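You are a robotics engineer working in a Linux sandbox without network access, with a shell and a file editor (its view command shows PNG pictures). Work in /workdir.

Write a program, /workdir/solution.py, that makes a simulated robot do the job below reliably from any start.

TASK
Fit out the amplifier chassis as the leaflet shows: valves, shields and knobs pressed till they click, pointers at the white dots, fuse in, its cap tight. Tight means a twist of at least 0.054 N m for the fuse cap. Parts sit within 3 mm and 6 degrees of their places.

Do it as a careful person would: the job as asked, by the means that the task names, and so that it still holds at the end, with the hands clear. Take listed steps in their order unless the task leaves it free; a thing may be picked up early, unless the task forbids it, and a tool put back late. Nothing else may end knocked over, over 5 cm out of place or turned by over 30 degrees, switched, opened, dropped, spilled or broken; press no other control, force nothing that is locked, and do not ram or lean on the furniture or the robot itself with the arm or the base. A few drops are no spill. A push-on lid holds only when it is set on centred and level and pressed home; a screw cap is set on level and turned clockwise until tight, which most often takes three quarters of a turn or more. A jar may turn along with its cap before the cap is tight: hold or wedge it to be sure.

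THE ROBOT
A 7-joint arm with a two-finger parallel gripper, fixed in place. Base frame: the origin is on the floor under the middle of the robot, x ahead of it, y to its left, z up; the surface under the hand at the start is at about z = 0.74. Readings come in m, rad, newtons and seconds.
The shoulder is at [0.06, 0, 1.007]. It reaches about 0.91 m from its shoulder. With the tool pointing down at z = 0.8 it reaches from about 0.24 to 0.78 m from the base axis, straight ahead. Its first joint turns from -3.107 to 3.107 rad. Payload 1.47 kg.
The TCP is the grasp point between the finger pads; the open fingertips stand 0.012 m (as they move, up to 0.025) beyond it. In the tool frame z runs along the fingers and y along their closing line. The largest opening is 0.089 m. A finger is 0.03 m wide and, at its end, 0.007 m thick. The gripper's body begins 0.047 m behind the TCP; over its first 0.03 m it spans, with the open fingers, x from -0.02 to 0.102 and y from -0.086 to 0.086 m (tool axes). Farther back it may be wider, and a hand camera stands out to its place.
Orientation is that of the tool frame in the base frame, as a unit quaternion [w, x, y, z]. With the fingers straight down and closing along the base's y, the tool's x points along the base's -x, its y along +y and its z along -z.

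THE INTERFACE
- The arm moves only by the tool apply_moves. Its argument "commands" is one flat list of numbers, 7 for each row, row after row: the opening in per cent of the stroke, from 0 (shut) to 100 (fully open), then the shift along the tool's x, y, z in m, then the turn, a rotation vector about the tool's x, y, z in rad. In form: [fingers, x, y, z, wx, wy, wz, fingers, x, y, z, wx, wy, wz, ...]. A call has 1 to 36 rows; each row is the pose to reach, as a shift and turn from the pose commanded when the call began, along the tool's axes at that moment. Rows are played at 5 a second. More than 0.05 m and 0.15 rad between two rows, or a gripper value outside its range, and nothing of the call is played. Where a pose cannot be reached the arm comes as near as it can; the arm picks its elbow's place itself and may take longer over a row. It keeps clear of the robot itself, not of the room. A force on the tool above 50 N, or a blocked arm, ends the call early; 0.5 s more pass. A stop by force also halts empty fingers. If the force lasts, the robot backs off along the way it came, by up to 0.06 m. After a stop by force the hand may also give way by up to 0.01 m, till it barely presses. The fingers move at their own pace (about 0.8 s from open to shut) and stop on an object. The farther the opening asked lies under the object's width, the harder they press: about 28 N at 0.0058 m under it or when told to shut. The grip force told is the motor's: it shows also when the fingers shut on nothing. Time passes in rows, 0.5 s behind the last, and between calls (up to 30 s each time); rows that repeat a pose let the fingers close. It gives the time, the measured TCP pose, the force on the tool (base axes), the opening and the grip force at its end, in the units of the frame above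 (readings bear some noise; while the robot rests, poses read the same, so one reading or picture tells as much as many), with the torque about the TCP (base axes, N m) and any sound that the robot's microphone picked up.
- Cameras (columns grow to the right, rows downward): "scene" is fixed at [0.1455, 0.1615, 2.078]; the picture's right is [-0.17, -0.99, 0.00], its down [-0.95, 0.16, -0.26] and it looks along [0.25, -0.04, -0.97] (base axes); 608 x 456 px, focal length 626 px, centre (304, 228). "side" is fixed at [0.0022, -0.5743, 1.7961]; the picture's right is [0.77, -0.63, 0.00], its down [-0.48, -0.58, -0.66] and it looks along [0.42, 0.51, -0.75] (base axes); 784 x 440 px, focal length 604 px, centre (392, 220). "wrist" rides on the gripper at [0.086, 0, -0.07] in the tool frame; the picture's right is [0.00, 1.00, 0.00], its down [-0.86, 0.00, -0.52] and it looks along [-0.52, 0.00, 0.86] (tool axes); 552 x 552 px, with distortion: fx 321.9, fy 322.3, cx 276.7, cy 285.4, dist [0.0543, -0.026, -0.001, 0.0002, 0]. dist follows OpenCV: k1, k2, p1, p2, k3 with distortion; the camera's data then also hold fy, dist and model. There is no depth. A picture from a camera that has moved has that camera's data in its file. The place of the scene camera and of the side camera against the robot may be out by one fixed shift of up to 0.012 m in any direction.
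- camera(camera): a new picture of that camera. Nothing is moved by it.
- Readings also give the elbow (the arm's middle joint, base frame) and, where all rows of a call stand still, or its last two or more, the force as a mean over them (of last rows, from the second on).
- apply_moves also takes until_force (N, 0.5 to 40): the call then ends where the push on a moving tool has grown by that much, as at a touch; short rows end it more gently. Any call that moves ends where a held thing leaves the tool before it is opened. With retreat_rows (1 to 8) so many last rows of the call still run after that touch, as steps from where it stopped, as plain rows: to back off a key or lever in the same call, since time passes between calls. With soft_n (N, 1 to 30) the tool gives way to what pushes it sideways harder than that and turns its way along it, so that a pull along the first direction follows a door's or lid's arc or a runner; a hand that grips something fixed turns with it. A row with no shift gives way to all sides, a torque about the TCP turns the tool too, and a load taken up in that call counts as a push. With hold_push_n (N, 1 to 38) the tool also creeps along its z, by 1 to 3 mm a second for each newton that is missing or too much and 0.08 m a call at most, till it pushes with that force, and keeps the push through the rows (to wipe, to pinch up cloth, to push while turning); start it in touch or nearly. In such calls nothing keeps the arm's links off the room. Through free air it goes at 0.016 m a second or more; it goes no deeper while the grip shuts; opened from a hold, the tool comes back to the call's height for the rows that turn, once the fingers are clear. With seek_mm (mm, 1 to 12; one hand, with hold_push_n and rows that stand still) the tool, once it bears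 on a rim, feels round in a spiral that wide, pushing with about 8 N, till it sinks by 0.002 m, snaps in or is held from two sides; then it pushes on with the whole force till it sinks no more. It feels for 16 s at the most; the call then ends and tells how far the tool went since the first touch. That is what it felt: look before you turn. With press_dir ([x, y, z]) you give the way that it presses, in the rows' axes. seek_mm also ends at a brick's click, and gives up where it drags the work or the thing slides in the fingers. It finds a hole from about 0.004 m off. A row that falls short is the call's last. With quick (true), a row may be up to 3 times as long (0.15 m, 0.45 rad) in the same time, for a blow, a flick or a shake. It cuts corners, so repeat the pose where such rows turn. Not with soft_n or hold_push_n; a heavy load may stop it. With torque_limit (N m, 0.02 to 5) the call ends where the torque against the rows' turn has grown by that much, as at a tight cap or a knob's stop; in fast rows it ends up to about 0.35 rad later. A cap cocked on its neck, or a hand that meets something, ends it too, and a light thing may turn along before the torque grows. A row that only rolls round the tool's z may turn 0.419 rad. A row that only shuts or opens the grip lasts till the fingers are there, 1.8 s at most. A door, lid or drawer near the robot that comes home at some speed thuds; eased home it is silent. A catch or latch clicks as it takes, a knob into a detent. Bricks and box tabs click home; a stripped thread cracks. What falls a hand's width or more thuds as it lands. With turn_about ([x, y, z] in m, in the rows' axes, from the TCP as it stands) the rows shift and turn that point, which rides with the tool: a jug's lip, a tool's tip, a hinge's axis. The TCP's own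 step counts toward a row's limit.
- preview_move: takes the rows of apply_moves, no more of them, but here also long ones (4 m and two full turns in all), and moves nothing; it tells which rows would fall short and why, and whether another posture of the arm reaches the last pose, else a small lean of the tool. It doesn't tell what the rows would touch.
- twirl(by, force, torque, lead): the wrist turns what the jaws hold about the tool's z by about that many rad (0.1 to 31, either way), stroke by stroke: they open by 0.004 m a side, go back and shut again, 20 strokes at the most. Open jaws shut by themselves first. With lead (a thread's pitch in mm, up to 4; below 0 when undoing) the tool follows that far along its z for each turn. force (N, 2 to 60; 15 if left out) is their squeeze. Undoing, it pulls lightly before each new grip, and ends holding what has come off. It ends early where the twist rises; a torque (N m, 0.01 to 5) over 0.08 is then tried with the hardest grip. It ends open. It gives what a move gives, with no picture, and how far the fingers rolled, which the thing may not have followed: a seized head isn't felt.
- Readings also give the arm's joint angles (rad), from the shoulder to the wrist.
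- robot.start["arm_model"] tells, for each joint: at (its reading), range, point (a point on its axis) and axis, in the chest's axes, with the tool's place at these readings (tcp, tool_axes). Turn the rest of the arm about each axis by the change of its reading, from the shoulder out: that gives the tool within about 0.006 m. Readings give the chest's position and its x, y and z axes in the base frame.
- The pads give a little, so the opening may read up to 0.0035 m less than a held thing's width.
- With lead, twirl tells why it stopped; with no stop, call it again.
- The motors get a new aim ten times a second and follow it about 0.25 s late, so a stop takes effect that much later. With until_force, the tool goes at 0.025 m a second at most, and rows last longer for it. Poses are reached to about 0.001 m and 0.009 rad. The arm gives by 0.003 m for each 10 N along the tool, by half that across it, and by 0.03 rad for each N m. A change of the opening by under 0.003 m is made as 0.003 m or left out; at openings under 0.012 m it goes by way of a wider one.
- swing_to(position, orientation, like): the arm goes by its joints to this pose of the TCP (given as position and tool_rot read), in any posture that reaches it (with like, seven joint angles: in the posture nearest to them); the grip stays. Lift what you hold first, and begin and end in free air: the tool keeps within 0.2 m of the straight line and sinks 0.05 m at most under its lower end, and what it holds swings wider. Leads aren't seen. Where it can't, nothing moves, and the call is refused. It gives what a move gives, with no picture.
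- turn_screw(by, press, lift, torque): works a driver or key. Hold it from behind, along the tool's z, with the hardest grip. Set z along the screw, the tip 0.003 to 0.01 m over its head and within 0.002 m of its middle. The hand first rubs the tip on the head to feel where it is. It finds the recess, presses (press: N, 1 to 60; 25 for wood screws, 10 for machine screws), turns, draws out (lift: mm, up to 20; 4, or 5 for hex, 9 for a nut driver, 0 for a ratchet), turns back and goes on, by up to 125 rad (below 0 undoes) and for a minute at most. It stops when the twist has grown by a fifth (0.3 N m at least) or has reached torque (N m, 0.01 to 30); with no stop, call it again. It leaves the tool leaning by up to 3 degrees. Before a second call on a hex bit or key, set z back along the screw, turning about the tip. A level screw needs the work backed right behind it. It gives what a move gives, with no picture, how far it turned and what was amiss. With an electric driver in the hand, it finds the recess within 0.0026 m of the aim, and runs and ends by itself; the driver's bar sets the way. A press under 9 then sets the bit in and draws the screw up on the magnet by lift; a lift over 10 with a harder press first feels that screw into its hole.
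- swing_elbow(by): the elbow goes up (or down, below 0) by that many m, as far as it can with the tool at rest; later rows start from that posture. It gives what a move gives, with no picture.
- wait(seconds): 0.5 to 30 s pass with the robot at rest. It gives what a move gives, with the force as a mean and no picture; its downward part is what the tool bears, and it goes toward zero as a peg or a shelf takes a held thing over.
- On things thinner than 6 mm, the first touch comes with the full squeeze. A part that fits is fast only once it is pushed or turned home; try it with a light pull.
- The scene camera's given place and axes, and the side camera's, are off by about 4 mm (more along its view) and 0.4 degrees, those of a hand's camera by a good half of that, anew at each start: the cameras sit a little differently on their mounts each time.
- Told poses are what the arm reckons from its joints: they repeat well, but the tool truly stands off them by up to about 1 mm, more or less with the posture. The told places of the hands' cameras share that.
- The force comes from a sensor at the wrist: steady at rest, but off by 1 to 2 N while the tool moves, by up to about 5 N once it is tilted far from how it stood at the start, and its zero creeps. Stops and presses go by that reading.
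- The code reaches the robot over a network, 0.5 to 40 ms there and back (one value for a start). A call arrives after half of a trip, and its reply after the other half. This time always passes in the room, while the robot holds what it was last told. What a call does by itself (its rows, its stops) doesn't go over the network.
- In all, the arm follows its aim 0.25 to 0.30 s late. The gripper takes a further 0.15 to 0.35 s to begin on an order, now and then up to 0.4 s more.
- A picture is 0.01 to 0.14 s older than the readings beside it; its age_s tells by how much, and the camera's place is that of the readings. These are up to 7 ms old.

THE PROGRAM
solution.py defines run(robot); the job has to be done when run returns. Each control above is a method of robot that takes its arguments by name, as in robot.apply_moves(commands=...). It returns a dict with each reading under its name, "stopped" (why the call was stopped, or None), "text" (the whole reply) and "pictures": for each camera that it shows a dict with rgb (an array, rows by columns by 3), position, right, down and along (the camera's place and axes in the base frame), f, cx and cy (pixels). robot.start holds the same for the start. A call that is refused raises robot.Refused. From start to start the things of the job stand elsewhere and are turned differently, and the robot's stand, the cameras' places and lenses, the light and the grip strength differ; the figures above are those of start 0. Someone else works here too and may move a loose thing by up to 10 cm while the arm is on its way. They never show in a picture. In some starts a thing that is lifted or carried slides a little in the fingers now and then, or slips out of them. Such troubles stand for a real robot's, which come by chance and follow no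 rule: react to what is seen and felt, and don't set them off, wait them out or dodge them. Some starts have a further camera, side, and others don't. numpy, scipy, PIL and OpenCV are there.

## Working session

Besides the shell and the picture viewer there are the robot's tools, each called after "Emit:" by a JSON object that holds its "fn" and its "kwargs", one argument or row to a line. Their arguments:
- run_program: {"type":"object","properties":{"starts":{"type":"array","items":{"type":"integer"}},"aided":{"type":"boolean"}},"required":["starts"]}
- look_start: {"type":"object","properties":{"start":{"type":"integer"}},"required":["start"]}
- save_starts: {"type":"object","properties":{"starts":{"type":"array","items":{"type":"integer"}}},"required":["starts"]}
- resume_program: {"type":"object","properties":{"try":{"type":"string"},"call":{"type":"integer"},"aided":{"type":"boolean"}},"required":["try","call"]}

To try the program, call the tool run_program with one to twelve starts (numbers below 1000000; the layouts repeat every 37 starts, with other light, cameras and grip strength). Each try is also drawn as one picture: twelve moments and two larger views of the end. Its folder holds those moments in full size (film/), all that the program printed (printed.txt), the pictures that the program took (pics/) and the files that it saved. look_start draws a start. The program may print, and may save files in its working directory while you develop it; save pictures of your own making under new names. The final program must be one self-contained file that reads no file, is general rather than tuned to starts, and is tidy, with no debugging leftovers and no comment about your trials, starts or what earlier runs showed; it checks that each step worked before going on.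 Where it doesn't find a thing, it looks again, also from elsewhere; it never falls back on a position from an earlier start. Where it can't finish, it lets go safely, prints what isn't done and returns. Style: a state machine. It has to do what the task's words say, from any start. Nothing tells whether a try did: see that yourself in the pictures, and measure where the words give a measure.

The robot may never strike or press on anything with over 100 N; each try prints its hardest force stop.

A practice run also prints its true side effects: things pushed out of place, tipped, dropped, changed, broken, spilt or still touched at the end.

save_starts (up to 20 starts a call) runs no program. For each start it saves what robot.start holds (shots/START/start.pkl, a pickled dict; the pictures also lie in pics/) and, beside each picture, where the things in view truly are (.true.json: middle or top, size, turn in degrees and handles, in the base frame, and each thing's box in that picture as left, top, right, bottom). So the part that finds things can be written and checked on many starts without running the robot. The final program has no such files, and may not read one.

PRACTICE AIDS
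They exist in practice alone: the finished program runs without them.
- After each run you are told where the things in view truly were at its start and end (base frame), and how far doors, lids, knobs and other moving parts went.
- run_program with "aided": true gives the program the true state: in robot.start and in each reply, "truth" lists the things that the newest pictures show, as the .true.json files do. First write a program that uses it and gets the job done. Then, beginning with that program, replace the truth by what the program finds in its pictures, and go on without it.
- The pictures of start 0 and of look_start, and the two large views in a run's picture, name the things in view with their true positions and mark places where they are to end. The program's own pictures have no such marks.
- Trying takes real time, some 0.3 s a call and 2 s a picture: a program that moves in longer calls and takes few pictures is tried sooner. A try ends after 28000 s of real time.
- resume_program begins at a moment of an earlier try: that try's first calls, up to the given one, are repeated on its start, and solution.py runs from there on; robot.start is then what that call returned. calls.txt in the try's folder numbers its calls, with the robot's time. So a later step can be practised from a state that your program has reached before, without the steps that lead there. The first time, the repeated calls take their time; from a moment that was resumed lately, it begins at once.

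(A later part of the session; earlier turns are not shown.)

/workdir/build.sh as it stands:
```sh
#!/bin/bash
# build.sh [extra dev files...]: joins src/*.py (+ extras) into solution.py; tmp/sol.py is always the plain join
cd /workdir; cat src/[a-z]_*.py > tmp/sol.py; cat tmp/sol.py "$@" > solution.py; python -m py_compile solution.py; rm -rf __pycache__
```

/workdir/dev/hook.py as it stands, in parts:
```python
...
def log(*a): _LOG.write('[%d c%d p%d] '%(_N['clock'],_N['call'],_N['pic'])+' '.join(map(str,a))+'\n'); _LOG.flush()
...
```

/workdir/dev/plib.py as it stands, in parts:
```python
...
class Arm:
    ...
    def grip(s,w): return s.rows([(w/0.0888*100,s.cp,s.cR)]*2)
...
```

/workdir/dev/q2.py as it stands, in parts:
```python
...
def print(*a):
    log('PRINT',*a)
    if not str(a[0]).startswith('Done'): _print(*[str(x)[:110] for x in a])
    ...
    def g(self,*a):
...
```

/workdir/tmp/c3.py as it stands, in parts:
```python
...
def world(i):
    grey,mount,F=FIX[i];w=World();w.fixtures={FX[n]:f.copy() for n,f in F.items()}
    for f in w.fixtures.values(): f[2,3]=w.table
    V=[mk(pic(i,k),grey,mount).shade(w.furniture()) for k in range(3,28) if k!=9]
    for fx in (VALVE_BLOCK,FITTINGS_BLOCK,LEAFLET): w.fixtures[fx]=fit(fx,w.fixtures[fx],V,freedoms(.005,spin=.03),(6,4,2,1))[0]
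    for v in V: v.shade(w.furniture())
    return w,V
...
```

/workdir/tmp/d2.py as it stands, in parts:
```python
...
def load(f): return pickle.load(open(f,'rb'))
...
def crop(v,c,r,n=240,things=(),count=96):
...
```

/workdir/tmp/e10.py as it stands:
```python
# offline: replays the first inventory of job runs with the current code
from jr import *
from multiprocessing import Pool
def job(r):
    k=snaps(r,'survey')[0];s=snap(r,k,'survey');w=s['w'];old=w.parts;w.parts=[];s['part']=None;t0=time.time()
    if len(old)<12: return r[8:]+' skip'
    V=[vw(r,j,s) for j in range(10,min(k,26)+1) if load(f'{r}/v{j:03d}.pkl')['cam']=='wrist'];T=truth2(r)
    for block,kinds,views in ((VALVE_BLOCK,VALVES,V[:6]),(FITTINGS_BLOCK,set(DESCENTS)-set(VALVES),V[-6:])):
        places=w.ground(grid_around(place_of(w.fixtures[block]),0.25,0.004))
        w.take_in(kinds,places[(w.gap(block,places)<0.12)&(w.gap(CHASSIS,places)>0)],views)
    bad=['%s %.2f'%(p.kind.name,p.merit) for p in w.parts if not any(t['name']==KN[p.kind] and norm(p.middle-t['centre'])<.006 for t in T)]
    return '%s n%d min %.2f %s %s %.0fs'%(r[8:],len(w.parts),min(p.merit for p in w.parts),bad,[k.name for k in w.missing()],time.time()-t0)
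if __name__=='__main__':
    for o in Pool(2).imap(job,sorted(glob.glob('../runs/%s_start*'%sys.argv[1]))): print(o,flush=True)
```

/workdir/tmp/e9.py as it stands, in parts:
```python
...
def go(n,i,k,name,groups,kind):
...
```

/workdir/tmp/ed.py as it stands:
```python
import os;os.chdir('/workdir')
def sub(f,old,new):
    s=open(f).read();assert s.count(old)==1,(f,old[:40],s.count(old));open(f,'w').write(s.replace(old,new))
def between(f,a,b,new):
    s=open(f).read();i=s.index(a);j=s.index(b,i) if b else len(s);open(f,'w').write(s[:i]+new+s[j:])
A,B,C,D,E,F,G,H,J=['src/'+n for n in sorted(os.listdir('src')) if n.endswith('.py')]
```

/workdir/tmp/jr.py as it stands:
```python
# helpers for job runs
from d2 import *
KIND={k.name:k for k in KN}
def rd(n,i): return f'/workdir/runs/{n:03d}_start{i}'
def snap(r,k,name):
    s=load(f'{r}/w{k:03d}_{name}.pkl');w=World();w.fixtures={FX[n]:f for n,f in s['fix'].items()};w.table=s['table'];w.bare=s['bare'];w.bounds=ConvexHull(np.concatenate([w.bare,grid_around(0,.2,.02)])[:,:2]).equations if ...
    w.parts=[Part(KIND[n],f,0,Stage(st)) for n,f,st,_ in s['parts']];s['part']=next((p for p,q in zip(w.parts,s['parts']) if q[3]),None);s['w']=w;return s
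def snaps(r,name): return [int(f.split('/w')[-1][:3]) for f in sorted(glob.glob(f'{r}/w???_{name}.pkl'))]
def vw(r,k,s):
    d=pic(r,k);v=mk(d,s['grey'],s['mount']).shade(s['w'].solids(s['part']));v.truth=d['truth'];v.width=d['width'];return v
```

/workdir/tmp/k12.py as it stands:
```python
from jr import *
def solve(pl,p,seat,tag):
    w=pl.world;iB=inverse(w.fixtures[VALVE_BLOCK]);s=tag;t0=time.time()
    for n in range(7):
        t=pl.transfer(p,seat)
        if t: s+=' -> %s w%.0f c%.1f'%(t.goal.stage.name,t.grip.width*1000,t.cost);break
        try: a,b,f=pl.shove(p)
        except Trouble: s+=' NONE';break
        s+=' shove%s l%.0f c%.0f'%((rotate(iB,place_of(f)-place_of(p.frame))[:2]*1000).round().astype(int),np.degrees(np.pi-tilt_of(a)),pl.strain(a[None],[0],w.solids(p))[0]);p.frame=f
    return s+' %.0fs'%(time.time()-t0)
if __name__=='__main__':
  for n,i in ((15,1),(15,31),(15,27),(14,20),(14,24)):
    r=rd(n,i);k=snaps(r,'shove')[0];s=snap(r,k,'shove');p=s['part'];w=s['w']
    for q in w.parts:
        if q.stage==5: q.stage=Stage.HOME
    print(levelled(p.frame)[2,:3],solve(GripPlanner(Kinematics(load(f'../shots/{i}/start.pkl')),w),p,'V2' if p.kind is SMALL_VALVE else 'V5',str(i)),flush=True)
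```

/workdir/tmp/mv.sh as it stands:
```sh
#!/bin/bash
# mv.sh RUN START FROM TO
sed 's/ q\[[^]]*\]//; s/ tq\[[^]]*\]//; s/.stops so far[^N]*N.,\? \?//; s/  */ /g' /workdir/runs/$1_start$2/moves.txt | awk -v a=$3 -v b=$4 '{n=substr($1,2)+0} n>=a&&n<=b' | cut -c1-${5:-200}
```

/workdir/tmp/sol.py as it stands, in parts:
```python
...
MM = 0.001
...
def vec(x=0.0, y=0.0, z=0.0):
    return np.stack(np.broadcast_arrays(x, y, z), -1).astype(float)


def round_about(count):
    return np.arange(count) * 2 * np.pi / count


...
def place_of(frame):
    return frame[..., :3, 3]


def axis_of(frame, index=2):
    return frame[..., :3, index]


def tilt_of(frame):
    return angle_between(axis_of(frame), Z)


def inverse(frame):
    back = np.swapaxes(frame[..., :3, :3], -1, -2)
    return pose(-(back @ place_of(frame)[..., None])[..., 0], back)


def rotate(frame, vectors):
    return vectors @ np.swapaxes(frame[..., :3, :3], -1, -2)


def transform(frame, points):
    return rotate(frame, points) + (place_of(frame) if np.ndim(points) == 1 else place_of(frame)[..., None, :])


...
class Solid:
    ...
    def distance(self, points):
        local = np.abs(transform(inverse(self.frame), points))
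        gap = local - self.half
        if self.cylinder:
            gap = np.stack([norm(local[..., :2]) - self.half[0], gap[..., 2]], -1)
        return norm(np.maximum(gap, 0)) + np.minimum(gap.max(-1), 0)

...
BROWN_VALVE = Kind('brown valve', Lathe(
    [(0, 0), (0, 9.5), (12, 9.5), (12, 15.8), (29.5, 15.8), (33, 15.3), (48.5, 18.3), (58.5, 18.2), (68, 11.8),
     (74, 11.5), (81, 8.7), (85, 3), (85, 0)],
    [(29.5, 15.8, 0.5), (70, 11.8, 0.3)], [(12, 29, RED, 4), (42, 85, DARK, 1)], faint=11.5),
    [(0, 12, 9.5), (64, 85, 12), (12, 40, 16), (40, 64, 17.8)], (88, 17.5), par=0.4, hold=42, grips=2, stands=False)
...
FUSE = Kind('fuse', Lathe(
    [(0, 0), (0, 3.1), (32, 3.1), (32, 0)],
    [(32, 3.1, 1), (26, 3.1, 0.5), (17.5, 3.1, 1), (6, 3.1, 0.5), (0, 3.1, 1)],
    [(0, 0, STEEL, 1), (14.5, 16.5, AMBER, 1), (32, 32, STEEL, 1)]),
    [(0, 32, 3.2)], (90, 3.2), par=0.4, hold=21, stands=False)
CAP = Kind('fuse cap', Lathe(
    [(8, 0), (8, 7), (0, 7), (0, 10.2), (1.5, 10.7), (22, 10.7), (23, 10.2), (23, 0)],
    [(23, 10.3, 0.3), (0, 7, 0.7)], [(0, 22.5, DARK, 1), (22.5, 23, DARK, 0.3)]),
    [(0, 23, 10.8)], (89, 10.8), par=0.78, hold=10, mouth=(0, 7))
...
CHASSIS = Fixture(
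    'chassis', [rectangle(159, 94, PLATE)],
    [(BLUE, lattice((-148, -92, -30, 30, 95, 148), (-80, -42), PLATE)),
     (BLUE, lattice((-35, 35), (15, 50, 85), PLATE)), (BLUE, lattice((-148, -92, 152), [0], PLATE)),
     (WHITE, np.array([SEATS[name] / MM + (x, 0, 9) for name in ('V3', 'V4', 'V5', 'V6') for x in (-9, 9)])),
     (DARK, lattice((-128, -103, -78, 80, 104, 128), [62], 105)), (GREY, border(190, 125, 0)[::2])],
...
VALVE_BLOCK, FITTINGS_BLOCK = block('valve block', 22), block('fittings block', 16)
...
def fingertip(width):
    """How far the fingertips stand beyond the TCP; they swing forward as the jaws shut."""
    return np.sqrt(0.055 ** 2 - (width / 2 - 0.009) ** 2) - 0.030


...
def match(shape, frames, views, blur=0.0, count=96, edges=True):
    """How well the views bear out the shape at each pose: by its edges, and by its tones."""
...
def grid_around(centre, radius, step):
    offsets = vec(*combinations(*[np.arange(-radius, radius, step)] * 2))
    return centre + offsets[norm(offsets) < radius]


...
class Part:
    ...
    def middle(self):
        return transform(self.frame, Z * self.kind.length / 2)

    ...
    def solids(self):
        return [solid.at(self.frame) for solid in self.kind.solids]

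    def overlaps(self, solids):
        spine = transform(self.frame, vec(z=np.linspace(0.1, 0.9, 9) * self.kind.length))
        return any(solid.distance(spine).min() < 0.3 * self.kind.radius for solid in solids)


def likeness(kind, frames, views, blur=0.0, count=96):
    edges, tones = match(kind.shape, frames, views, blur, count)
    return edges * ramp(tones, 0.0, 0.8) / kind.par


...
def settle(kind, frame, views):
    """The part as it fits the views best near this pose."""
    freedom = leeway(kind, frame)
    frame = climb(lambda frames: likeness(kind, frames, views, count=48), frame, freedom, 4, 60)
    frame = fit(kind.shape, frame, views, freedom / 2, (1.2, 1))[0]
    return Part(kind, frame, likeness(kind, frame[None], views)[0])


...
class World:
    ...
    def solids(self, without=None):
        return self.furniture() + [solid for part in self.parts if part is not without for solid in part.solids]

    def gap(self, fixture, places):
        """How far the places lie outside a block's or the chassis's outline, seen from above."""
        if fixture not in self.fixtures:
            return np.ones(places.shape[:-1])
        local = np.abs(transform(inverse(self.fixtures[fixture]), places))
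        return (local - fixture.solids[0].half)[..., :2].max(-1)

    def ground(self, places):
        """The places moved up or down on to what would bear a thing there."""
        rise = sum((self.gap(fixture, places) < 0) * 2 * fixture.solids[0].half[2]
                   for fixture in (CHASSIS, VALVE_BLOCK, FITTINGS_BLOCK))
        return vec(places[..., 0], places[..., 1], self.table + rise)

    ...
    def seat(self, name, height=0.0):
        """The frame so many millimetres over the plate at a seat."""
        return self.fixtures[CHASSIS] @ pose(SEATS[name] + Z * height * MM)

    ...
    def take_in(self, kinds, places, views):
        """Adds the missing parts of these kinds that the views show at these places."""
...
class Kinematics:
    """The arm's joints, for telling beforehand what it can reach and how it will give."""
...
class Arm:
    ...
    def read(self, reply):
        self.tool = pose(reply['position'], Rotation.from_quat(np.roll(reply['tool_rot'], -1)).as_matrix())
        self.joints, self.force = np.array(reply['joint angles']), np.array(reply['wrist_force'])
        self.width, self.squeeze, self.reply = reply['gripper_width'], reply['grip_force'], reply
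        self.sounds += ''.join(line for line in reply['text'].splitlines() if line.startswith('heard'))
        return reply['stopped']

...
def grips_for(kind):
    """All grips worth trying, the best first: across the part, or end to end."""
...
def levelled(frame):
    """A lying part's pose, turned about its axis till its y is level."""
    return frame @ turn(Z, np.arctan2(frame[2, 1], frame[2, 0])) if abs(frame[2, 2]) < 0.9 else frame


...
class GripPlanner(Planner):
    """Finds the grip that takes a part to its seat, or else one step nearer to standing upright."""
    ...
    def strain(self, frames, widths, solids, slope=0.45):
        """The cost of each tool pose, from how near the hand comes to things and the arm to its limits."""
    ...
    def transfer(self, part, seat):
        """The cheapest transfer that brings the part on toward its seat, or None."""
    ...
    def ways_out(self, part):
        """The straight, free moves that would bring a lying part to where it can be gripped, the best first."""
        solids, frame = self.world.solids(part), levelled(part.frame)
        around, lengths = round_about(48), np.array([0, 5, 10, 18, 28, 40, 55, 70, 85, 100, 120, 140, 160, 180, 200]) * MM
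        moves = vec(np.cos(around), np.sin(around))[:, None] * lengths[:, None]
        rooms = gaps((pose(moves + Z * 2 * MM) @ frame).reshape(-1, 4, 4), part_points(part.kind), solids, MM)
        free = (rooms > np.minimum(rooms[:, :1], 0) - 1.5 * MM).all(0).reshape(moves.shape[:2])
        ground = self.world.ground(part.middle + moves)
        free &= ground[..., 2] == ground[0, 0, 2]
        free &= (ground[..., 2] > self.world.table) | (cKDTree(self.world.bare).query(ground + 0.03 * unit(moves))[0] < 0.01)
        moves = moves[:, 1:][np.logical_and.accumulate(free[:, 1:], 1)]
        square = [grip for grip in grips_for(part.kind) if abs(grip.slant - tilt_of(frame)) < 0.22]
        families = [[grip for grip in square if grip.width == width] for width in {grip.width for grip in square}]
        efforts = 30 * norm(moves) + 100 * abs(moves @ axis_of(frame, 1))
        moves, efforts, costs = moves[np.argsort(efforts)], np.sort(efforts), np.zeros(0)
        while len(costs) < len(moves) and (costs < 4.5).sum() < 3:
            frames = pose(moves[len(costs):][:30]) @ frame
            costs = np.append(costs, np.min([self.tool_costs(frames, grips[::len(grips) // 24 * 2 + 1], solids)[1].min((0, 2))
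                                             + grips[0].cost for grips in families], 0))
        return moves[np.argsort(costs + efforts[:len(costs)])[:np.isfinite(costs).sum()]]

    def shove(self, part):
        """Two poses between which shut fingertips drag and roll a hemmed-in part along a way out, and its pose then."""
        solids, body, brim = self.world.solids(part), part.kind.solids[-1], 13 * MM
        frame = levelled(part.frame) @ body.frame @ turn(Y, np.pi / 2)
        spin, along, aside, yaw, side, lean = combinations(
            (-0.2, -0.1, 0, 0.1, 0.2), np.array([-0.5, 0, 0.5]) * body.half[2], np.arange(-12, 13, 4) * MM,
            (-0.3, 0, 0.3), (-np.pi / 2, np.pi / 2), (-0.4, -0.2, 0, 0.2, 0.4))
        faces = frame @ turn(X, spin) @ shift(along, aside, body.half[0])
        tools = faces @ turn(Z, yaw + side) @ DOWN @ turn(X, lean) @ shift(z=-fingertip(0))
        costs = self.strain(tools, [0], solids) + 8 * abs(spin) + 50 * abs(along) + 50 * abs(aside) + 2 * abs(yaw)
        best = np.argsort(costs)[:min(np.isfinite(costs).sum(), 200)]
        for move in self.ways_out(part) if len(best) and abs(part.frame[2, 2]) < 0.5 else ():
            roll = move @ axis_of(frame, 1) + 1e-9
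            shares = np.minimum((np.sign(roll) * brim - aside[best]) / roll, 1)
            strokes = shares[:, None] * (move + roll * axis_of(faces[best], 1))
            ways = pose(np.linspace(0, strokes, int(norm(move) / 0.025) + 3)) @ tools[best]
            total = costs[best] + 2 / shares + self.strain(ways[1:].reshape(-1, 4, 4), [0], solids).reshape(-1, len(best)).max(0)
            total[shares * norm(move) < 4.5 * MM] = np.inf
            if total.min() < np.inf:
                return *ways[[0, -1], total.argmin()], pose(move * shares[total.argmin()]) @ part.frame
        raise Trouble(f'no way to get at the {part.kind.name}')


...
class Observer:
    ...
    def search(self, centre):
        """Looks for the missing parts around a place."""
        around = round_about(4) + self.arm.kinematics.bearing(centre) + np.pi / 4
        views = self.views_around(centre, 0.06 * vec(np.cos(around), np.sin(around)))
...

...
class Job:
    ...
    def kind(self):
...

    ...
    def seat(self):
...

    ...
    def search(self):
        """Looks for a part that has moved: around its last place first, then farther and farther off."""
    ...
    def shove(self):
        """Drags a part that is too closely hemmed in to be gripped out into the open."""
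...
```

```bash
cd /workdir/tmp; cat > ed4.py <<'E'
from ed import *
between(D,"    def overlaps(self, solids):","def likeness(",'''    def overlaps(self, solids):
        heights = np.linspace(0.1, 0.9, 9) * self.kind.length
        core = np.minimum(np.minimum(heights, heights[::-1]), self.kind.radius) / 2
        return any((solid.distance(transform(self.frame, vec(z=heights))) < core).any() for solid in solids)


''')
E
python ed4.py; cd ..; ./build.sh dev/hook.py dev/q2.py; cd tmp; OMP_NUM_THREADS=1 OPENBLAS_NUM_THREADS=1 timeout 550 python e10.py '01[4568]' | grep -v "n12 .* \[\] \[\]"; python - <<'E'
from e9 import *
go(17,12,132,'search',[(130,132)],FUSE);go(17,10,205,'search',[(202,205)],FUSE);go(17,18,68,'search',[(65,68)],BROWN_VALVE);go(17,41,130,'search',[(143,144)],CAP)
E
```

```text
014_start1 skip
015_start16 skip
12 130 true at 52 ['1.15 L t111 [110 -64  65] TRUE', '0.61 S t0 [122 -65  61]']
10 202 true at 50 ['0.86 L t90 [180 -89   3] TRUE', '0.84 L t90 [180 -89   3] TRUE', '0.50 L t90 [180 -89   3] TRUE']
18 65 true at 85 ['1.08 L t88 [-31   7  72] TRUE', '0.68 L t88 [-28   7  72] TRUE', '0.52 L t73 [-34   5  78]']
41 143 true at 244 ['0.87 S t0 [126 -64  71] TRUE', '0.61 L t89 [-141    0   66]', '0.56 L t89 [-145    1   66]', '0.55 L t89 [-82  -1  66]']
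```

```bash
cd /workdir/tmp; python - <<'E'
from k12 import *
for k in (70,82,100):
    s=snap(rd(17,18),k,'inspect');print(solve(GripPlanner(Kinematics(load('../shots/18/start.pkl')),s['w']),s['part'],'V6','brown'),flush=True)
for i,k,a in ((12,132,130),(10,205,202)):
    r=rd(17,i);s=snap(r,k,'search');w=s['w'];w.parts=[p for p in w.parts if p.kind is not FUSE];s['part']=None;V=[vw(r,j,s) for j in range(a,k+1)]
    w.take_in([FUSE],w.ground(grid_around(place_of(w.seat('FUSE')),.1,.004)),V);p=w.parts[-1];P=GripPlanner(Kinematics(load(f'../shots/{i}/start.pkl')),w)
    print(solve(P,p,'FUSE','fuse'));t=P.transfer(p,'FUSE');p.frame,p.stage=t.put@t.grip.frame,t.goal.stage;print(solve(P,p,'FUSE','fuse'))
E
```

```text
brown shove[-70  -8] l9 c8 -> SET_IN w36 c2.4 8s
brown shove[-27  -7] l9 c7 -> SET_IN w36 c6.8 5s
brown shove[-17  -4] l21 c6 -> SET_IN w36 c7.8 5s
fuse -> SET_IN w6 c8.6 3s
fuse -> SET_IN w6 c3.0 6s
fuse NONE 3sTraceback (most recent call last):
  File "<stdin>", line 7, in <module>
AttributeError: 'NoneType' object has no attribute 'put'
```

```bash
cd /workdir/tmp; cat > e11.py <<'E'
from k12 import *
i,k,a=10,205,202
r=rd(17,i);s=snap(r,k,'search');w=s['w'];w.parts=[p for p in w.parts if p.kind is not FUSE];s['part']=None;V=[vw(r,j,s) for j in range(a,k+1)]
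w.take_in([FUSE],w.ground(grid_around(place_of(w.seat('FUSE')),.1,.004)),V);p=w.parts[-1];P=GripPlanner(Kinematics(load(f'../shots/{i}/start.pkl')),w)
ends=transform(p.frame,vec(z=[0,.016,.032]));print(p.kind.name,w.gap(CHASSIS,ends)*1000,w.gap(FITTINGS_BLOCK,ends)*1000,len(P.ways_out(p)))
fr=levelled(p.frame);sq=[g for g in grips_for(FUSE) if abs(g.slant-tilt_of(fr))<.22];print(len(sq),[(round(g.width*1000),round(g.cost,1),round((fingertip(g.width)-transform(g.frame,Z*.016)[2])*1000,1)) for g in sq][::6])
E
python e11.py;  ../tmp/mv.sh 017 18 366 370;../tmp/mv.sh 017 18 390 392
```

```text
fuse [12.07 20.11 28.16] [15.41  9.61  3.81] 42
222 [(6, np.float64(1.2), np.float64(15.5)), (6, np.float64(1.4), np.float64(15.5)), (6, np.float64(1.5), np.float64(22.0)), (6, np.float64(1.6), np.float64(22.0)), (6, np.float64(1.6), np.float64(15.5)), (6, np.float64(1.7), np.float64(11.0)), (6, np.float64(1.8), np.float64(11.0)), (6, np.float64(1.9), np.float64(11.0)), (6, np.float64(1.9), np.float64(22.0)), (6, np.float64(1.9), np.float64(8.5)), (6, np.float64(2.0), np.float64(22.0)), (6, np.float64(2.0), np.float64(22.0)), (6, np.float64(2.2), np.float64(8.5)), (6, np.float64(2.3), np.float64(8.5)), (6, np.float64(2.3), np.float64(8.5)), (6, np.float64(2.3), np.float64(7.0)), (6, np.float64(2.5), np.float64(8.5)), (6, np.float64(2.7), np.float64(7.0)), (6, np.float64(2.7), np.float64(11.0)), (6, np.float64(2.9), np.float64(7.0)), (6, np.float64(3.2), np.float64(11.0)), (6, np.float64(3.4), np.float64(2.5)), (6, np.float64(3.5), np.float64(15.5)), (6, np.float64(3.6), np.float64(8.5)), (6, np.float64(3.8), np.float64(2.5)), (6, np.float64(3.8), np.float64(2.5)), (32, np.float64(3.8), np.float64(8.0)), (6, np.float64(4.0), np.float64(15.5)), (32, np.float64(4.2), np.float64(8.0)), (6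, np.float64(4.3), np.float64(11.0)), (32, np.float64(4.5), np.float64(8.0)), (32, np.float64(4.6), np.float64(5.0)), (32, np.float64(4.9), np.float64(2.5)), (6, np.float64(5.1), np.float64(7.0)), (32, np.float64(5.2), np.float64(2.5)), (32, np.float64(5.5), np.float64(2.5)), (32, np.float64(5.9), np.float64(2.5))]
c366 t696.4 p[385.3 419.3 864.5] f[-0.2 0.6 0.1] w0.0 g22.5 []
c367 t698.5 p[385.3 419.6 854.1] f[-0.3 0.3 0.4] w0.0 g22.8 ['touch']
c368 t701.4 p[359.6 439.2 840.5] f[-0.7 0.5 0. ] w0.0 g21.9 []
c369 t704.4 p[333.3 459.1 825.2] f[-0.4 1. 0.4] w0.0 g23.0 []
c370 t706.0 p[333.6 459.2 832.9] f[-0.4 0.6 -0.1] w0.0 g22.8 []
c390 t745.4 p[386.9 417.2 854.1] f[-0.4 0.4 0.3] w0.0 g23.0 ['touch']
c391 t748.0 p[361.7 427.5 846.4] f[-0.6 0.8 0.2] w0.0 g22.6 []
c392 t749.5 p[361.8 427.3 854.3] f[-0.4 0.7 0.4] w0.0 g22.6 []
```

```bash
cd /workdir/tmp; cat > ed5.py <<'E'
from ed import *
sub(G,"""        square = [grip for grip in grips_for(part.kind) if abs(grip.slant - tilt_of(frame)) < 0.22]
""","""        square = [grip for grip in grips_for(part.kind) if abs(grip.slant - tilt_of(frame)) < 0.22
                  and Part(part.kind, grip.frame).middle[2] + part.kind.rest[1] * MM > fingertip(grip.width)]
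""")
sub(G,"solids, body, brim = self.world.solids(part), part.kind.solids[-1], 13 * MM","solids, body = self.world.solids(part), part.kind.solids[-1]")
sub(G,"""np.arange(-12, 13, 4) * MM,
            (-0.3, 0, 0.3), (-np.pi / 2, np.pi / 2), (-0.4, -0.2, 0, 0.2, 0.4))
""","""np.linspace(-0.92, 0.92, 7),
            (-0.3, 0, 0.3), round_about(4), (-0.4, -0.2, 0, 0.2, 0.4))
        brim = (5 + 8 * abs(np.sin(side))) * MM
        aside = aside * brim
""")
sub(G,"np.sign(roll) * brim - aside[best]","np.sign(roll) * brim[best] - aside[best]")
sub(G,"""        costs = self.strain(tools, [0], solids) + 8 * abs(spin) + 50 * abs(along) + 50 * abs(aside) + 2 * abs(yaw)
""","""        costs = self.strain(tools, [0], solids) + 8 * abs(spin) + 50 * (abs(along) + abs(aside)) + 2 * abs(yaw) - 600 * brim
""")
E
python ed5.py; cd ..; ./build.sh dev/hook.py dev/q2.py; cd tmp; sed -i '$d' e11.py; echo "print(solve(P,p,'FUSE','fuse'))" >> e11.py; python e11.py; python k12.py
```

```text
fuse [12.07 20.11 28.16] [15.41  9.61  3.81] 43
fuse NONE 3s
[1. 0. 0.] 1 shove[23 66] l6 c1 -> LAID_OUT w21 c12.8 12s
[1. 0. 0.] 31 shove[  3 -43] l11 c2 shove[ -7 -96] l0 c1 -> LAID_OUT w57 c17.0 14s
[1. 0. 0.] 27 shove[4 5] l14 c2 shove[8 9] l14 c2 -> LAID_OUT w21 c21.5 20s
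[ 1.    0.   -0.03] 20 -> SET_IN w32 c10.7 6s
[ 1.    0.   -0.03] 24 -> LAID_OUT w32 c22.0 2s
```

```bash
cd /workdir/tmp; sed -i '$d' e11.py; cat >> e11.py <<'E'
st=P.strain
def sp(f,*a):
    c=st(f,*a)
    if a[0]==[0]: print(len(c),np.isfinite(c).sum(),end='; ')
    return c
P.strain=sp
try: P.shove(p)
except Trouble: pass
iC=inverse(w.fixtures[CHASSIS]);print(rotate(iC,P.ways_out(p)[:8])[:,:2]*1000,axis_of(iC@p.frame))
E
python e11.py
```

```text
fuse [12.07 20.11 28.16] [15.41  9.61  3.81] 43
6300 0; [[ -39.46  -75.29]
 [ -48.95  -69.49]
 [ -32.5   -62.  ]
 [ -46.42  -88.57]
 [ -40.31  -57.23]
 [ -57.59  -81.75]
 [ -29.3   -79.79]
 [ -55.71 -106.29]] [0.5  0.86 0.  ]
```

```bash
cd /workdir; ./build.sh dev/hook.py dev/q2.py
```

```text
(no output)
```

Emit:
{"fn": "run_program", "kwargs": {
  "starts": [32,33,34,36,57,61,43],
  "aided": true
}}

```text
start 32: the program ran to its end; ended at 1152 s after 619 calls; force stops 1, the hardest at 50 N; side effects: none; picture: runs/019_start32/film.png
truly, at the start (base frame, m): amplifier chassis middle [0.445, -0.05, 0.796], turned -59.0 degrees; small valve middle [0.524, 0.19, 0.784], turned -90.0 degrees; small valve middle [0.458, 0.26, 0.784], turned -90.0 degrees; small valve middle [0.394, 0.189, 0.784], turned -90.0 degrees; valve shield middle [0.527, -0.287, 0.787], turned -89.0 degrees; valve shield middle [0.528, -0.357, 0.787], turned -89.0 degrees; black output valve middle [0.523, 0.26, 0.795], turned -90.0 degrees; black output valve middle [0.332, 0.26, 0.755], turned -176.0 degrees; brown rectifier valve middle [0.459, 0.19, 0.792], turned -90.0 degrees; red knob middle [0.463, -0.358, 0.766], turned -39.0 degrees; cream knob middle [0.462, -0.288, 0.766], turned -159.0 degrees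; fuse cap middle [0.341, -0.353, 0.751], turned 85.0 degrees; valve block middle [0.459, 0.225, 0.751], turned -90.0 degrees
truly, at the end (base frame, m): amplifier chassis middle [0.445, -0.05, 0.796], turned -59.0 degrees; small valve middle [0.44, -0.053, 0.825], turned -90.0 degrees; small valve middle [0.409, -0.001, 0.825], turned -109.0 degrees; small valve middle [0.378, 0.052, 0.825], turned -89.0 degrees; valve shield middle [0.377, 0.052, 0.827], turned 113.0 degrees; valve shield middle [0.409, -0.001, 0.827], turned 71.0 degrees; black output valve middle [0.475, -0.105, 0.842], turned 36.0 degrees; black output valve middle [0.507, -0.159, 0.842], turned 128.0 degrees; brown rectifier valve middle [0.496, -0.02, 0.839], turned -59.0 degrees; red knob middle [0.328, 0.022, 0.807], turned -58.0 degrees; cream knob middle [0.359, -0.03, 0.807], turned -59.0 degrees; fuse cap middle [0.454, -0.191, 0.81], turned 157.0 degrees; valve block middle [0.459, 0.225, 0.751], turned -90.0 degrees; fittings block middle [0.463, -0.323, 0.748], turned -89.0 degrees; amplifier leaflet middle [0.805, -0.127, 0.873], turned -81.0 degrees
pick: the fingers met something on their way to the black valve
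steps left 0 t 1152.5

start 33: the program ran to its end; ended at 1651 s after 869 calls; force stops 1, the hardest at 50 N; side effects: none; picture: runs/019_start33/film.png
truly, at the start (base frame, m): amplifier chassis middle [0.252, 0.48, 0.796], turned 55.0 degrees; amplifier fuse middle [0.375, 0.253, 0.761], turned -49.0 degrees; small valve middle [0.126, 0.698, 0.784], turned -40.0 degrees; small valve middle [0.031, 0.693, 0.784], turned -40.0 degrees; small valve middle [0.042, 0.598, 0.784], turned -40.0 degrees; valve shield middle [0.436, 0.381, 0.763], turned 137.0 degrees; valve shield middle [0.517, 0.284, 0.787], turned -49.0 degrees; black output valve middle [0.072, 0.743, 0.795], turned -40.0 degrees; black output valve middle [-0.027, 0.58, 0.756], turned 86.0 degrees; brown rectifier valve middle [0.084, 0.648, 0.792], turned -40.0 degrees; red knob middle [0.468, 0.241, 0.766], turned 1.0 degrees; cream knob middle [0.422, 0.294, 0.766], turned -119.0 degrees; fuse cap middle [0.434, 0.111, 0.751], turned -22.0 degrees; fittings block middle [0.445, 0.268, 0.748], turned -49.0 degrees
truly, at the end (base frame, m): amplifier chassis middle [0.252, 0.48, 0.796], turned 55.0 degrees; small valve middle [0.256, 0.476, 0.826], turned -85.0 degrees; small valve middle [0.222, 0.427, 0.825], turned 65.0 degrees; small valve middle [0.187, 0.377, 0.825], turned 95.0 degrees; valve shield middle [0.222, 0.427, 0.827], turned 120.0 degrees; valve shield middle [0.187, 0.377, 0.827], turned 5.0 degrees; black output valve middle [0.29, 0.53, 0.842], turned -145.0 degrees; black output valve middle [0.325, 0.582, 0.842], turned 170.0 degrees; brown rectifier valve middle [0.203, 0.514, 0.839], turned 125.0 degrees; red knob middle [0.234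, 0.343, 0.807], turned 54.0 degrees; cream knob middle [0.269, 0.393, 0.807], turned 55.0 degrees; fuse cap middle [0.377, 0.547, 0.81], turned -55.0 degrees; fittings block middle [0.445, 0.268, 0.748], turned -49.0 degrees; amplifier leaflet middle [0.544, 0.67, 0.873], turned -50.0 degrees; valve block middle [0.057, 0.671, 0.751], turned -40.0 degrees
The black valve is not where it was; looking for it.
choose: no black valve was found
steps left 0 t 1650.6

start 34: the program ran to its end; ended at 1197 s after 655 calls; force stops 0; side effects: none; picture: runs/019_start34/film.png
truly, at the start (base frame, m): amplifier chassis middle [0.306, 0.431, 0.796], turned 57.0 degrees; amplifier fuse middle [0.419, 0.221, 0.761], turned -45.0 degrees; small valve middle [0.177, 0.699, 0.784], turned -46.0 degrees; small valve middle [0.082, 0.704, 0.784], turned -46.0 degrees; small valve middle [0.084, 0.609, 0.784], turned -46.0 degrees; valve shield middle [0.458, 0.441, 0.754], turned -51.0 degrees; valve shield middle [0.559, 0.262, 0.787], turned -45.0 degrees; black output valve middle [0.128, 0.75, 0.795], turned -46.0 degrees; black output valve middle [0.035, 0.659, 0.795], turned -46.0 degrees; brown rectifier valve middle [0.13, 0.654, 0.792], turned -46.0 degrees; red knob middle [0.513, 0.216, 0.766], turned 5.0 degrees; cream knob middle [0.45, 0.327, 0.75], turned 179.0 degrees; fuse cap middle [0.432, 0.135, 0.751], turned -80.0 degrees; fittings block middle [0.488, 0.241, 0.748], turned -45.0 degrees
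truly, at the end (base frame, m): amplifier chassis middle [0.306, 0.431, 0.796], turned 57.0 degrees; small valve middle [0.311, 0.428, 0.825], turned -153.0 degrees; small valve middle [0.278, 0.377, 0.825], turned -123.0 degrees; small valve middle [0.246, 0.325, 0.825], turned 73.0 degrees; valve shield middle [0.278, 0.377, 0.827], turned -178.0 degrees; valve shield middle [0.245, 0.325, 0.827], turned 15.0 degrees; black output valve middle [0.375, 0.536, 0.842], turned -172.0 degrees; black output valve middle [0.342, 0.483, 0.842], turned 117.0 degrees; brown rectifier valve middle [0.256, 0.463, 0.839], turned 115.0 degrees; red knob middle [0.294, 0.294, 0.807], turned 58.0 degrees; cream knob middle [0.327, 0.345, 0.807], turned 57.0 degrees; fuse cap middle [0.428, 0.503, 0.81], turned 28.0 degrees; fittings block middle [0.488, 0.241, 0.748], turned -45.0 degrees; amplifier leaflet middle [0.487, 0.693, 0.873], turned -48.0 degrees; valve block middle [0.106, 0.679, 0.751], turned -46.0 degrees
set_down: stopped in row 1: the held thing left the tool; the commanded pose is now the measured one
steps left 0 t 1196.6

start 36: the program ran to its end; ended at 1195 s after 628 calls; force stops 0; side effects: none; picture: runs/019_start36/film.png
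truly, at the start (base frame, m): amplifier chassis middle [0.466, 0.383, 0.796], turned 55.0 degrees; amplifier fuse middle [0.613, 0.205, 0.761], turned -45.0 degrees; small valve middle [0.371, 0.664, 0.751], turned 135.0 degrees; small valve middle [0.264, 0.612, 0.784], turned -47.0 degrees; small valve middle [0.265, 0.517, 0.784], turned -47.0 degrees; valve shield middle [0.594, 0.354, 0.754], turned 82.0 degrees; valve shield middle [0.753, 0.245, 0.787], turned -45.0 degrees; black output valve middle [0.312, 0.657, 0.795], turned -47.0 degrees; black output valve middle [0.217, 0.568, 0.795], turned -47.0 degrees; brown rectifier valve middle [0.312, 0.561, 0.792], turned -47.0 degrees; red knob middle [0.707, 0.199, 0.766], turned 5.0 degrees; cream knob middle [0.65, 0.286, 0.766], turned 19.0 degrees; fuse cap middle [0.669, 0.093, 0.751], turned -45.0 degrees; fittings block middle [0.682, 0.224, 0.748], turned -45.0 degrees
truly, at the end (base frame, m): amplifier chassis middle [0.466, 0.383, 0.796], turned 55.0 degrees; small valve middle [0.471, 0.38, 0.825], turned -14.0 degrees; small valve middle [0.436, 0.33, 0.825], turned 55.0 degrees; small valve middle [0.402, 0.279, 0.825], turned 65.0 degrees; valve shield middle [0.436, 0.33, 0.827], turned -5.0 degrees; valve shield middle [0.402, 0.279, 0.827], turned 0.0 degrees; black output valve middle [0.539, 0.486, 0.842], turned 45.0 degrees; black output valve middle [0.503, 0.434, 0.842], turned 95.0 degrees; brown rectifier valve middle [0.417, 0.417, 0.839], turned 106.0 degrees; red knob middle [0.449, 0.246, 0.807], turned 54.0 degrees; cream knob middle [0.484, 0.297, 0.807], turned 55.0 degrees; fuse cap middle [0.59, 0.451, 0.81], turned 23.0 degrees; fittings block middle [0.682, 0.224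, 0.748], turned -45.0 degrees; valve block middle [0.288, 0.587, 0.751], turned -47.0 degrees; amplifier leaflet middle [0.669, 0.633, 0.873], turned -53.0 degrees
pick: the small valve is not where it was seen
The small valve is not where it was; looking for it.
steps left 0 t 1194.8

start 57: the program ran to its end; ended at 1197 s after 615 calls; force stops 0; side effects: none; picture: runs/019_start57/film.png
truly, at the start (base frame, m): amplifier chassis middle [0.387, 0.398, 0.796], turned 74.0 degrees; amplifier fuse middle [0.535, 0.187, 0.761], turned -52.0 degrees; small valve middle [0.328, 0.667, 0.75], turned 32.0 degrees; small valve middle [0.184, 0.627, 0.784], turned -49.0 degrees; small valve middle [0.18, 0.532, 0.784], turned -49.0 degrees; valve shield middle [0.691, 0.279, 0.764], turned 38.0 degrees; valve shield middle [0.678, 0.211, 0.787], turned -52.0 degrees; black output valve middle [0.234, 0.67, 0.795], turned -49.0 degrees; black output valve middle [0.075, 0.569, 0.755], turned -133.0 degrees; brown rectifier valve middle [0.23, 0.574, 0.792], turned -49.0 degrees; red knob middle [0.627, 0.171, 0.766], turned -2.0 degrees; cream knob middle [0.584, 0.226, 0.766], turned -122.0 degrees; fuse cap middle [0.57, 0.098, 0.767], turned -115.0 degrees; fittings block middle [0.605, 0.198, 0.748], turned -52.0 degrees
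truly, at the end (base frame, m): amplifier chassis middle [0.387, 0.398, 0.796], turned 74.0 degrees; small valve middle [0.393, 0.396, 0.825], turned 99.0 degrees; small valve middle [0.376, 0.338, 0.825], turned 63.0 degrees; small valve middle [0.358, 0.279, 0.825], turned 58.0 degrees; valve shield middle [0.376, 0.338, 0.827], turned -156.0 degrees; valve shield middle [0.358, 0.279, 0.827], turned 23.0 degrees; black output valve middle [0.406, 0.458, 0.842], turned 50.0 degrees; black output valve middle [0.424, 0.518, 0.842], turned -12.0 degrees; brown rectifier valve middle [0.329, 0.415, 0.839], turned 113.0 degrees; red knob middle [0.414, 0.263, 0.807], turned 73.0 degrees; cream knob middle [0.431, 0.321, 0.807], turned 73.0 degrees; fuse cap middle [0.484, 0.501, 0.81], turned 18.0 degrees; fittings block middle [0.605, 0.198, 0.748], turned -52.0 degrees; amplifier leaflet middle [0.669, 0.585, 0.873], turned -39.0 degrees; valve block middle [0.207, 0.601, 0.751], turned -49.0 degrees
steps left 0 t 1196.6

start 61: the program ran to its end; ended at 1254 s after 671 calls; force stops 1, the hardest at 50 N; side effects: none; picture: runs/019_start61/film.png
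truly, at the start (base frame, m): amplifier chassis middle [0.378, 0.378, 0.796], turned -45.0 degrees; amplifier fuse middle [0.49, 0.151, 0.761], turned -45.0 degrees; small valve middle [0.301, 0.594, 0.75], turned 18.0 degrees; small valve middle [0.145, 0.583, 0.784], turned -45.0 degrees; small valve middle [0.186, 0.435, 0.75], turned -37.0 degrees; valve shield middle [0.526, 0.274, 0.754], turned 132.0 degrees; valve shield middle [0.629, 0.191, 0.787], turned -45.0 degrees; black output valve middle [0.191, 0.629, 0.795], turned -45.0 degrees; black output valve middle [0.068, 0.483, 0.755], turned -127.0 degrees; brown rectifier valve middle [0.194, 0.534, 0.792], turned -45.0 degrees; red knob middle [0.583, 0.145, 0.766], turned 5.0 degrees; cream knob middle [0.534, 0.195, 0.766], turned -115.0 degrees; fuse cap middle [0.535, 0.031, 0.751], turned 113.0 degrees; fittings block middle [0.559, 0.17, 0.748], turned -45.0 degrees
truly, at the end (base frame, m): amplifier chassis middle [0.378, 0.378, 0.796], turned -45.0 degrees; small valve middle [0.374, 0.374, 0.825], turned -103.0 degrees; small valve middle [0.288, 0.46, 0.825], turned -85.0 degrees; small valve middle [0.331, 0.417, 0.825], turned -150.0 degrees; valve shield middle [0.331, 0.417, 0.827], turned 148.0 degrees; valve shield middle [0.288, 0.46, 0.827], turned 87.0 degrees; black output valve middle [0.421, 0.332, 0.842], turned -45.0 degrees; black output valve middle [0.465, 0.288, 0.842], turned 130.0 degrees; brown rectifier valve middle [0.42, 0.421, 0.839], turned -45.0 degrees; red knob middle [0.247, 0.419, 0.807], turned -43.0 degrees; cream knob middle [0.29, 0.376, 0.807], turned -46.0 degrees; fuse cap middle [0.422, 0.244, 0.81], turned 79.0 degrees; fittings block middle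 [0.559, 0.17, 0.748], turned -45.0 degrees; amplifier leaflet middle [0.613, 0.505, 0.873], turned -54.0 degrees; valve block middle [0.169, 0.559, 0.751], turned -45.0 degrees
pick: stopped in row 5: the force on the tool passed its limit at 50 N (the readings are from after the stop);
steps left 0 t 1253.6

start 43: the program ran to its end; ended at 1071 s after 580 calls; force stops 2, the hardest at 50 N; side effects: none; picture: runs/019_start43/film.png
truly, at the start (base frame, m): amplifier chassis middle [0.39, 0.473, 0.796], turned 30.0 degrees; amplifier fuse middle [0.543, 0.26, 0.761], turned -46.0 degrees; small valve middle [0.276, 0.68, 0.784], turned -44.0 degrees; small valve middle [0.18, 0.683, 0.784], turned -44.0 degrees; small valve middle [0.184, 0.588, 0.784], turned -44.0 degrees; valve shield middle [0.634, 0.348, 0.787], turned -46.0 degrees; valve shield middle [0.683, 0.299, 0.787], turned -46.0 degrees; black output valve middle [0.225, 0.73, 0.795], turned -44.0 degrees; black output valve middle [0.084, 0.6, 0.755], turned -151.0 degrees; brown rectifier valve middle [0.23, 0.634, 0.792], turned -44.0 degrees; red knob middle [0.637, 0.253, 0.766], turned 4.0 degrees; cream knob middle [0.554, 0.346, 0.75], turned 130.0 degrees; fuse cap middle [0.583, 0.142, 0.751], turned 112.0 degrees; fittings block middle [0.612, 0.278, 0.748], turned -46.0 degrees
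truly, at the end (base frame, m): amplifier chassis middle [0.39, 0.473, 0.796], turned 30.0 degrees; small valve middle [0.393, 0.467, 0.825], turned -163.0 degrees; small valve middle [0.34, 0.437, 0.825], turned 59.0 degrees; small valve middle [0.288, 0.406, 0.825], turned 74.0 degrees; valve shield middle [0.288, 0.406, 0.827], turned 86.0 degrees; valve shield middle [0.34, 0.437, 0.827], turned 8.0 degrees; black output valve middle [0.446, 0.502, 0.842], turned -160.0 degrees; black output valve middle [0.5, 0.534, 0.842], turned -74.0 degrees; brown rectifier valve middle [0.36, 0.524, 0.839], turned 110.0 degrees; red knob middle [0.317, 0.356, 0.807], turned 31.0 degrees; cream knob middle [0.369, 0.387, 0.807], turned 28.0 degrees; fuse cap middle [0.531, 0.48, 0.81], turned -14.0 degrees; fittings block middle [0.612, 0.278, 0.748], turned -46.0 degrees; valve block middle [0.205, 0.659, 0.751], turned -44.0 degrees; amplifier leaflet middle [0.601, 0.732, 0.873], turned -44.0 degrees
steps left 0 t 1071.2
```

```bash
cd /workdir; cat > tmp/ev.sh <<'E'
#!/bin/bash
# ev.sh RUN START PATTERN [before after]
grep -v "furn\|  settle\|is_fast False\|recover" /workdir/runs/$1_start$2/log.txt | grep -B${4:-3} -A${5:-2} "$3" | sed 's/  */ /g' | cut -c1-170
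E
chmod +x tmp/ev.sh; grep -c leant runs/019*/moves.txt | tr '\n' ' '; echo; tmp/ev.sh 019 61 "PRINT pick"; echo; tmp/ev.sh 019 32 "PRINT pick"; echo; tmp/ev.sh 019 33 "not where" 2 8; echo; tmp/ev.sh 019 34 "left the tool"; echo; grep -h " w 32 " runs/019*/log.txt | cut -c1-150
```

```text
runs/019_start32/moves.txt:0 runs/019_start33/moves.txt:0 runs/019_start34/moves.txt:0 runs/019_start36/moves.txt:0 runs/019_start43/moves.txt:0 runs/019_start57/moves.txt:0 runs/019_start61/moves.txt:0 
[370 c205 p48] seen n2 1.01 mouth 0.66
[370 c205 p48] inspect true-est [-0.9 0.4 0.3] tilt 0/0 yaw -45.0/0.0 -> SET_IN lean 0 slant 0 w 28 cost 1.1 (11s)
[385 c208 p49] last_look true-est [-0.7 0. 0.3] tilt 0/0 yaw -45.0/0.0 (0s)
[393 c212 p49] PRINT pick: stopped in row 5: the force on the tool passed its limit at 50 N (the readings are from after the stop); the commanded pose is now the measured
[416 c225 p53] search (2s)
[416 c225 p53] choose ======== shield V1 (0s)

[535 c319 p56] seen n2 0.91 mouth 0.00
[535 c319 p56] inspect true-est [-0.6 0.7 0.7] tilt 92/92 yaw -176.0/87.0 -> LAID_OUT lean 2 slant 90 w 28 cost 18.0 (3s)
[545 c323 p57] last_look true-est [-0.6 0.6 0.7] tilt 92/92 yaw -176.0/86.8 (0s)
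[548 c325 p57] PRINT pick: the fingers met something on their way to the black valve
[559 c331 p59] seen n2 0.89 mouth 0.00
[559 c331 p59] inspect true-est [-0.3 0.4 0.7] tilt 92/92 yaw -176.0/86.8 -> LAID_OUT lean 20 slant 90 w 28 cost 19.7 (3s)

[655 c377 p58] press (0s)
[655 c377 p58] choose ======== black valve V5 (0s)
[662 c382 p60] PRINT The black valve is not where it was; looking for it.
[662 c382 p60] inspect true-est [-1.5 -0.8 1.3] tilt 92/92 yaw 86.0/-30.0 (1s)
[965 c527 p116] search (37s)
[965 c527 p116] PRINT choose: no black valve was found
[1049 c581 p142] survey table 739.6 bla109 bro93 sma92 sma92 sma88 shi107 shi106 bla82 fus105 red103 fus99 cre99 (30s)
[1049 c581 p142] choose ======== black valve V5 (0s)
[1072 c587 p144] seen n2 0.71 mouth 0.00
[1072 c587 p144] inspect true-est [-0.5 -0.5 1.4] tilt 92/92 yaw 86.0/-28.9 -> SET_IN lean 33 slant 60 w 28 cost 9.5 (3s)
[1082 c591 p145] last_look true-est [-0.9 -0.6 1.4] tilt 92/92 yaw 86.0/-29.6 (0s)

[380 c213 p44] inspect true-est [-1. -1.1 1.3] tilt 90/90 yaw -51.0/-141.3 -> LAID_OUT lean 0 slant 90 w 62 cost 13.5 (3s)
[392 c217 p45] last_look true-est [-1. -1.1 1.3] tilt 90/90 yaw -51.0/-141.3 (0s)
[399 c221 p45] pick (0s)
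[400 c222 p45] PRINT set_down: stopped in row 1: the held thing left the tool; the commanded pose is now the measured one
[420 c233 p49] search (2s)
[420 c233 p49] choose ======== shield V2 (0s)

[553 c323 p56] inspect true-est [ 0.4 -0.7  1.3] tilt 92/92 yaw -151.0/-53.2 -> LAID_OUT lean 10 slant 90 w 32 cost 14.8 (4s)
[751 c406 p68] inspect true-est [-1.   1.1 -0.1] tilt 92/92 yaw -133.0/130.1 -> SET_IN lean 47 slant 45 w 32 cost 11.0 (3s)
[784 c439 p79] inspect true-est [-0.3 -0.8  0.3] tilt 92/92 yaw -127.0/136.0 -> LAID_OUT lean 20 slant 90 w 32 cost 21.3 (3s)
```

```bash
cd /workdir; tmp/mv.sh 019 61 208 214 330; tmp/ev.sh 019 61 "p53\] choose" 0 2; cd tmp; rm -f a.png; cat > e7.py <<'E'
from jr import *
t=[]
r=rd(19,33);s=snap(r,60,'inspect');p=s['part']
for j in (59,60,143,144):
    v=vw(r,j,s);q=settle(p.kind,p.frame,[v]);print(j,np.ravel(match(p.kind.shape,p.frame[None],[v])),q.merit,(q.middle-p.middle)*1000);t.append(crop(v,p.middle,.06,250,[(p.kind.shape,p.frame)],48))
r=rd(19,61);s=snap(r,49,'last_look');p=s['part']
for j in (49,50):
    v=vw(r,j,s);print([x['centre'] for x in v.truth if 'shield' in x['name']],p.middle);t.append(crop(v,p.middle,.08,250,[(p.kind.shape,p.frame)],48))
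cv2.imwrite('a.png',np.hstack(t))
E
python e7.py
```

```text
c209 t386.8 p[629.5 190.6 848.5] f[0. 0.2 0.2] w46.4 g0.0 []
c210 t389.3 p[630. 190.3 811.6] f[-0.4 0. 0.3] w46.4 g0.1 []
c211 t391.4 p[629.9 190.3 811.6] f[ 0. -0.2 0.1] w28.0 g21.8 []
c212 t393.4 p[631.5 191.1 844.2] f[-0.1 -0.3 2.6] w28.4 g0.3 ['stopped in row 5: the force on the tool passed its limit at 50 N (the readings are from after the stop); the commanded pose is now the measured one']
c213 t394.8 p[630.5 190.6 925.1] f[-0.1 0.2 -0.1] w19.2 g0.0 []
c214 t397.5 p[643. 215.2 929.7] f[0.3 0.1 0.1] w88.8 g0.1 []
[416 c225 p53] choose ======== shield V1 (0s)
[427 c231 p55] seen n2 0.94 mouth 0.68
[427 c231 p55] inspect true-est [-0.6 -0.3 0.3] tilt 0/0 yaw -47.0/0.0 -> SET_IN lean 15 slant 15 w 28 cost 1.5 (5s)
59 [0.48 0.7 ] 0.7221690201644334 [-0.74  0.26  0.  ]
60 [0.4 0.7] 0.6118787393057633 [-1.77 -0.27  0.  ]
143 [0.51 0.79] 0.7712757678887715 [-0.79 -0.17  0.  ]
144 [0.41 0.76] 0.6732093176978537 [-1.17 -0.62  0.  ]
[[0.526, 0.274, 0.754], [0.629, 0.191, 0.787]] [0.63 0.19 0.79]
[[0.526, 0.274, 0.754], [0.627, 0.193, 0.787]] [0.63 0.19 0.79]
```

View /workdir/tmp/a.png

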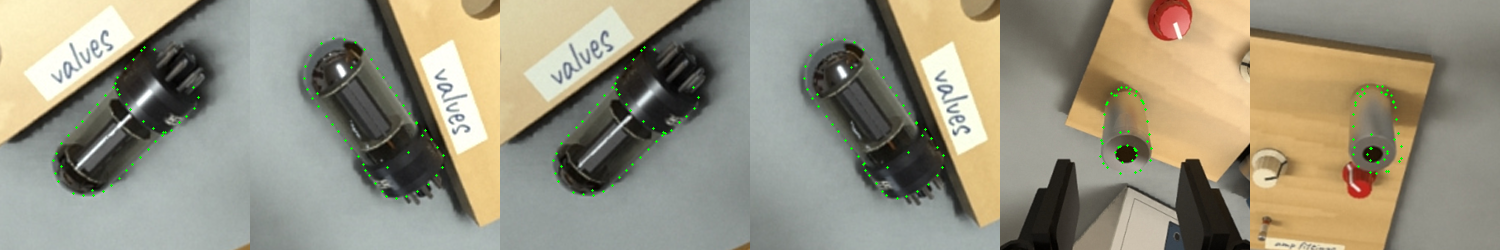

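```bash
cd /workdir/tmp; cat > e12.py <<'E'
import glob,re
for r in sorted(glob.glob('../runs/0[12]?_start*')):
    try: L=open(r+'/log.txt').read().split('\n');M=open(r+'/moves.txt').read().split('\n')
    except: continue
    step='';pk=None;n=0
    mv={int(l.split()[0][1:]):l for l in M if l.startswith('c')}
    P=lambda c:[float(x) for x in re.search(r' p\[([^]]*)\]',mv[c]).group(1).split()]
    for l in L:
        if '========' in l: step=l.split('========')[1][:-5]
        if '] last_look' in l: n+=1;pk=int(l.split()[1][1:]);t0=int(l.split()[0][1:])
        if 'PRINT' in l and ('left the tool' in l or 'slipped out' in l or 'pick: stopped in row 5: the force' in l):
            c=int(l.split()[1][1:]);a,b=P(min(pk+3,c)),P(c);print(r[8:],step,'pick',n,'dt',int(l.split()[0][1:])-t0,'up %.0f away %.0f'%(b[2]-a[2],((a[0]-b[0])**2+(a[1]-b[1])**2)**.5))
E
python e12.py
```

```text
012_start24  shield V1 pick 10 dt 11 up 162 away 217
013_start6  small valve V3 pick 4 dt 13 up 107 away 103
014_start21  red knob VOLUME pick 13 dt 11 up 162 away 299
014_start21  cream knob TONE pick 19 dt 11 up 162 away 413
014_start24  small valve V2 pick 2 dt 9 up 162 away 1
016_start16  shield V2 pick 8 dt 9 up 106 away 1
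016_start68  small valve V2 pick 2 dt 16 up 149 away 686
016_start68  small valve V3 pick 4 dt 12 up 163 away 401
016_start68  shield V1 pick 8 dt 9 up 162 away 0
017_start12  small valve V2 pick 2 dt 13 up 162 away 564
017_start12  small valve V2 pick 3 dt 18 up 124 away 821
017_start12  shield V2 pick 7 dt 9 up 163 away 0
017_start12  shield V2 pick 8 dt 19 up 40 away 302
018_start11  small valve V3 pick 4 dt 11 up 162 away 154
019_start34  shield V2 pick 5 dt 8 up 41 away 1
019_start61  shield V1 pick 6 dt 8 up 33 away 2
```

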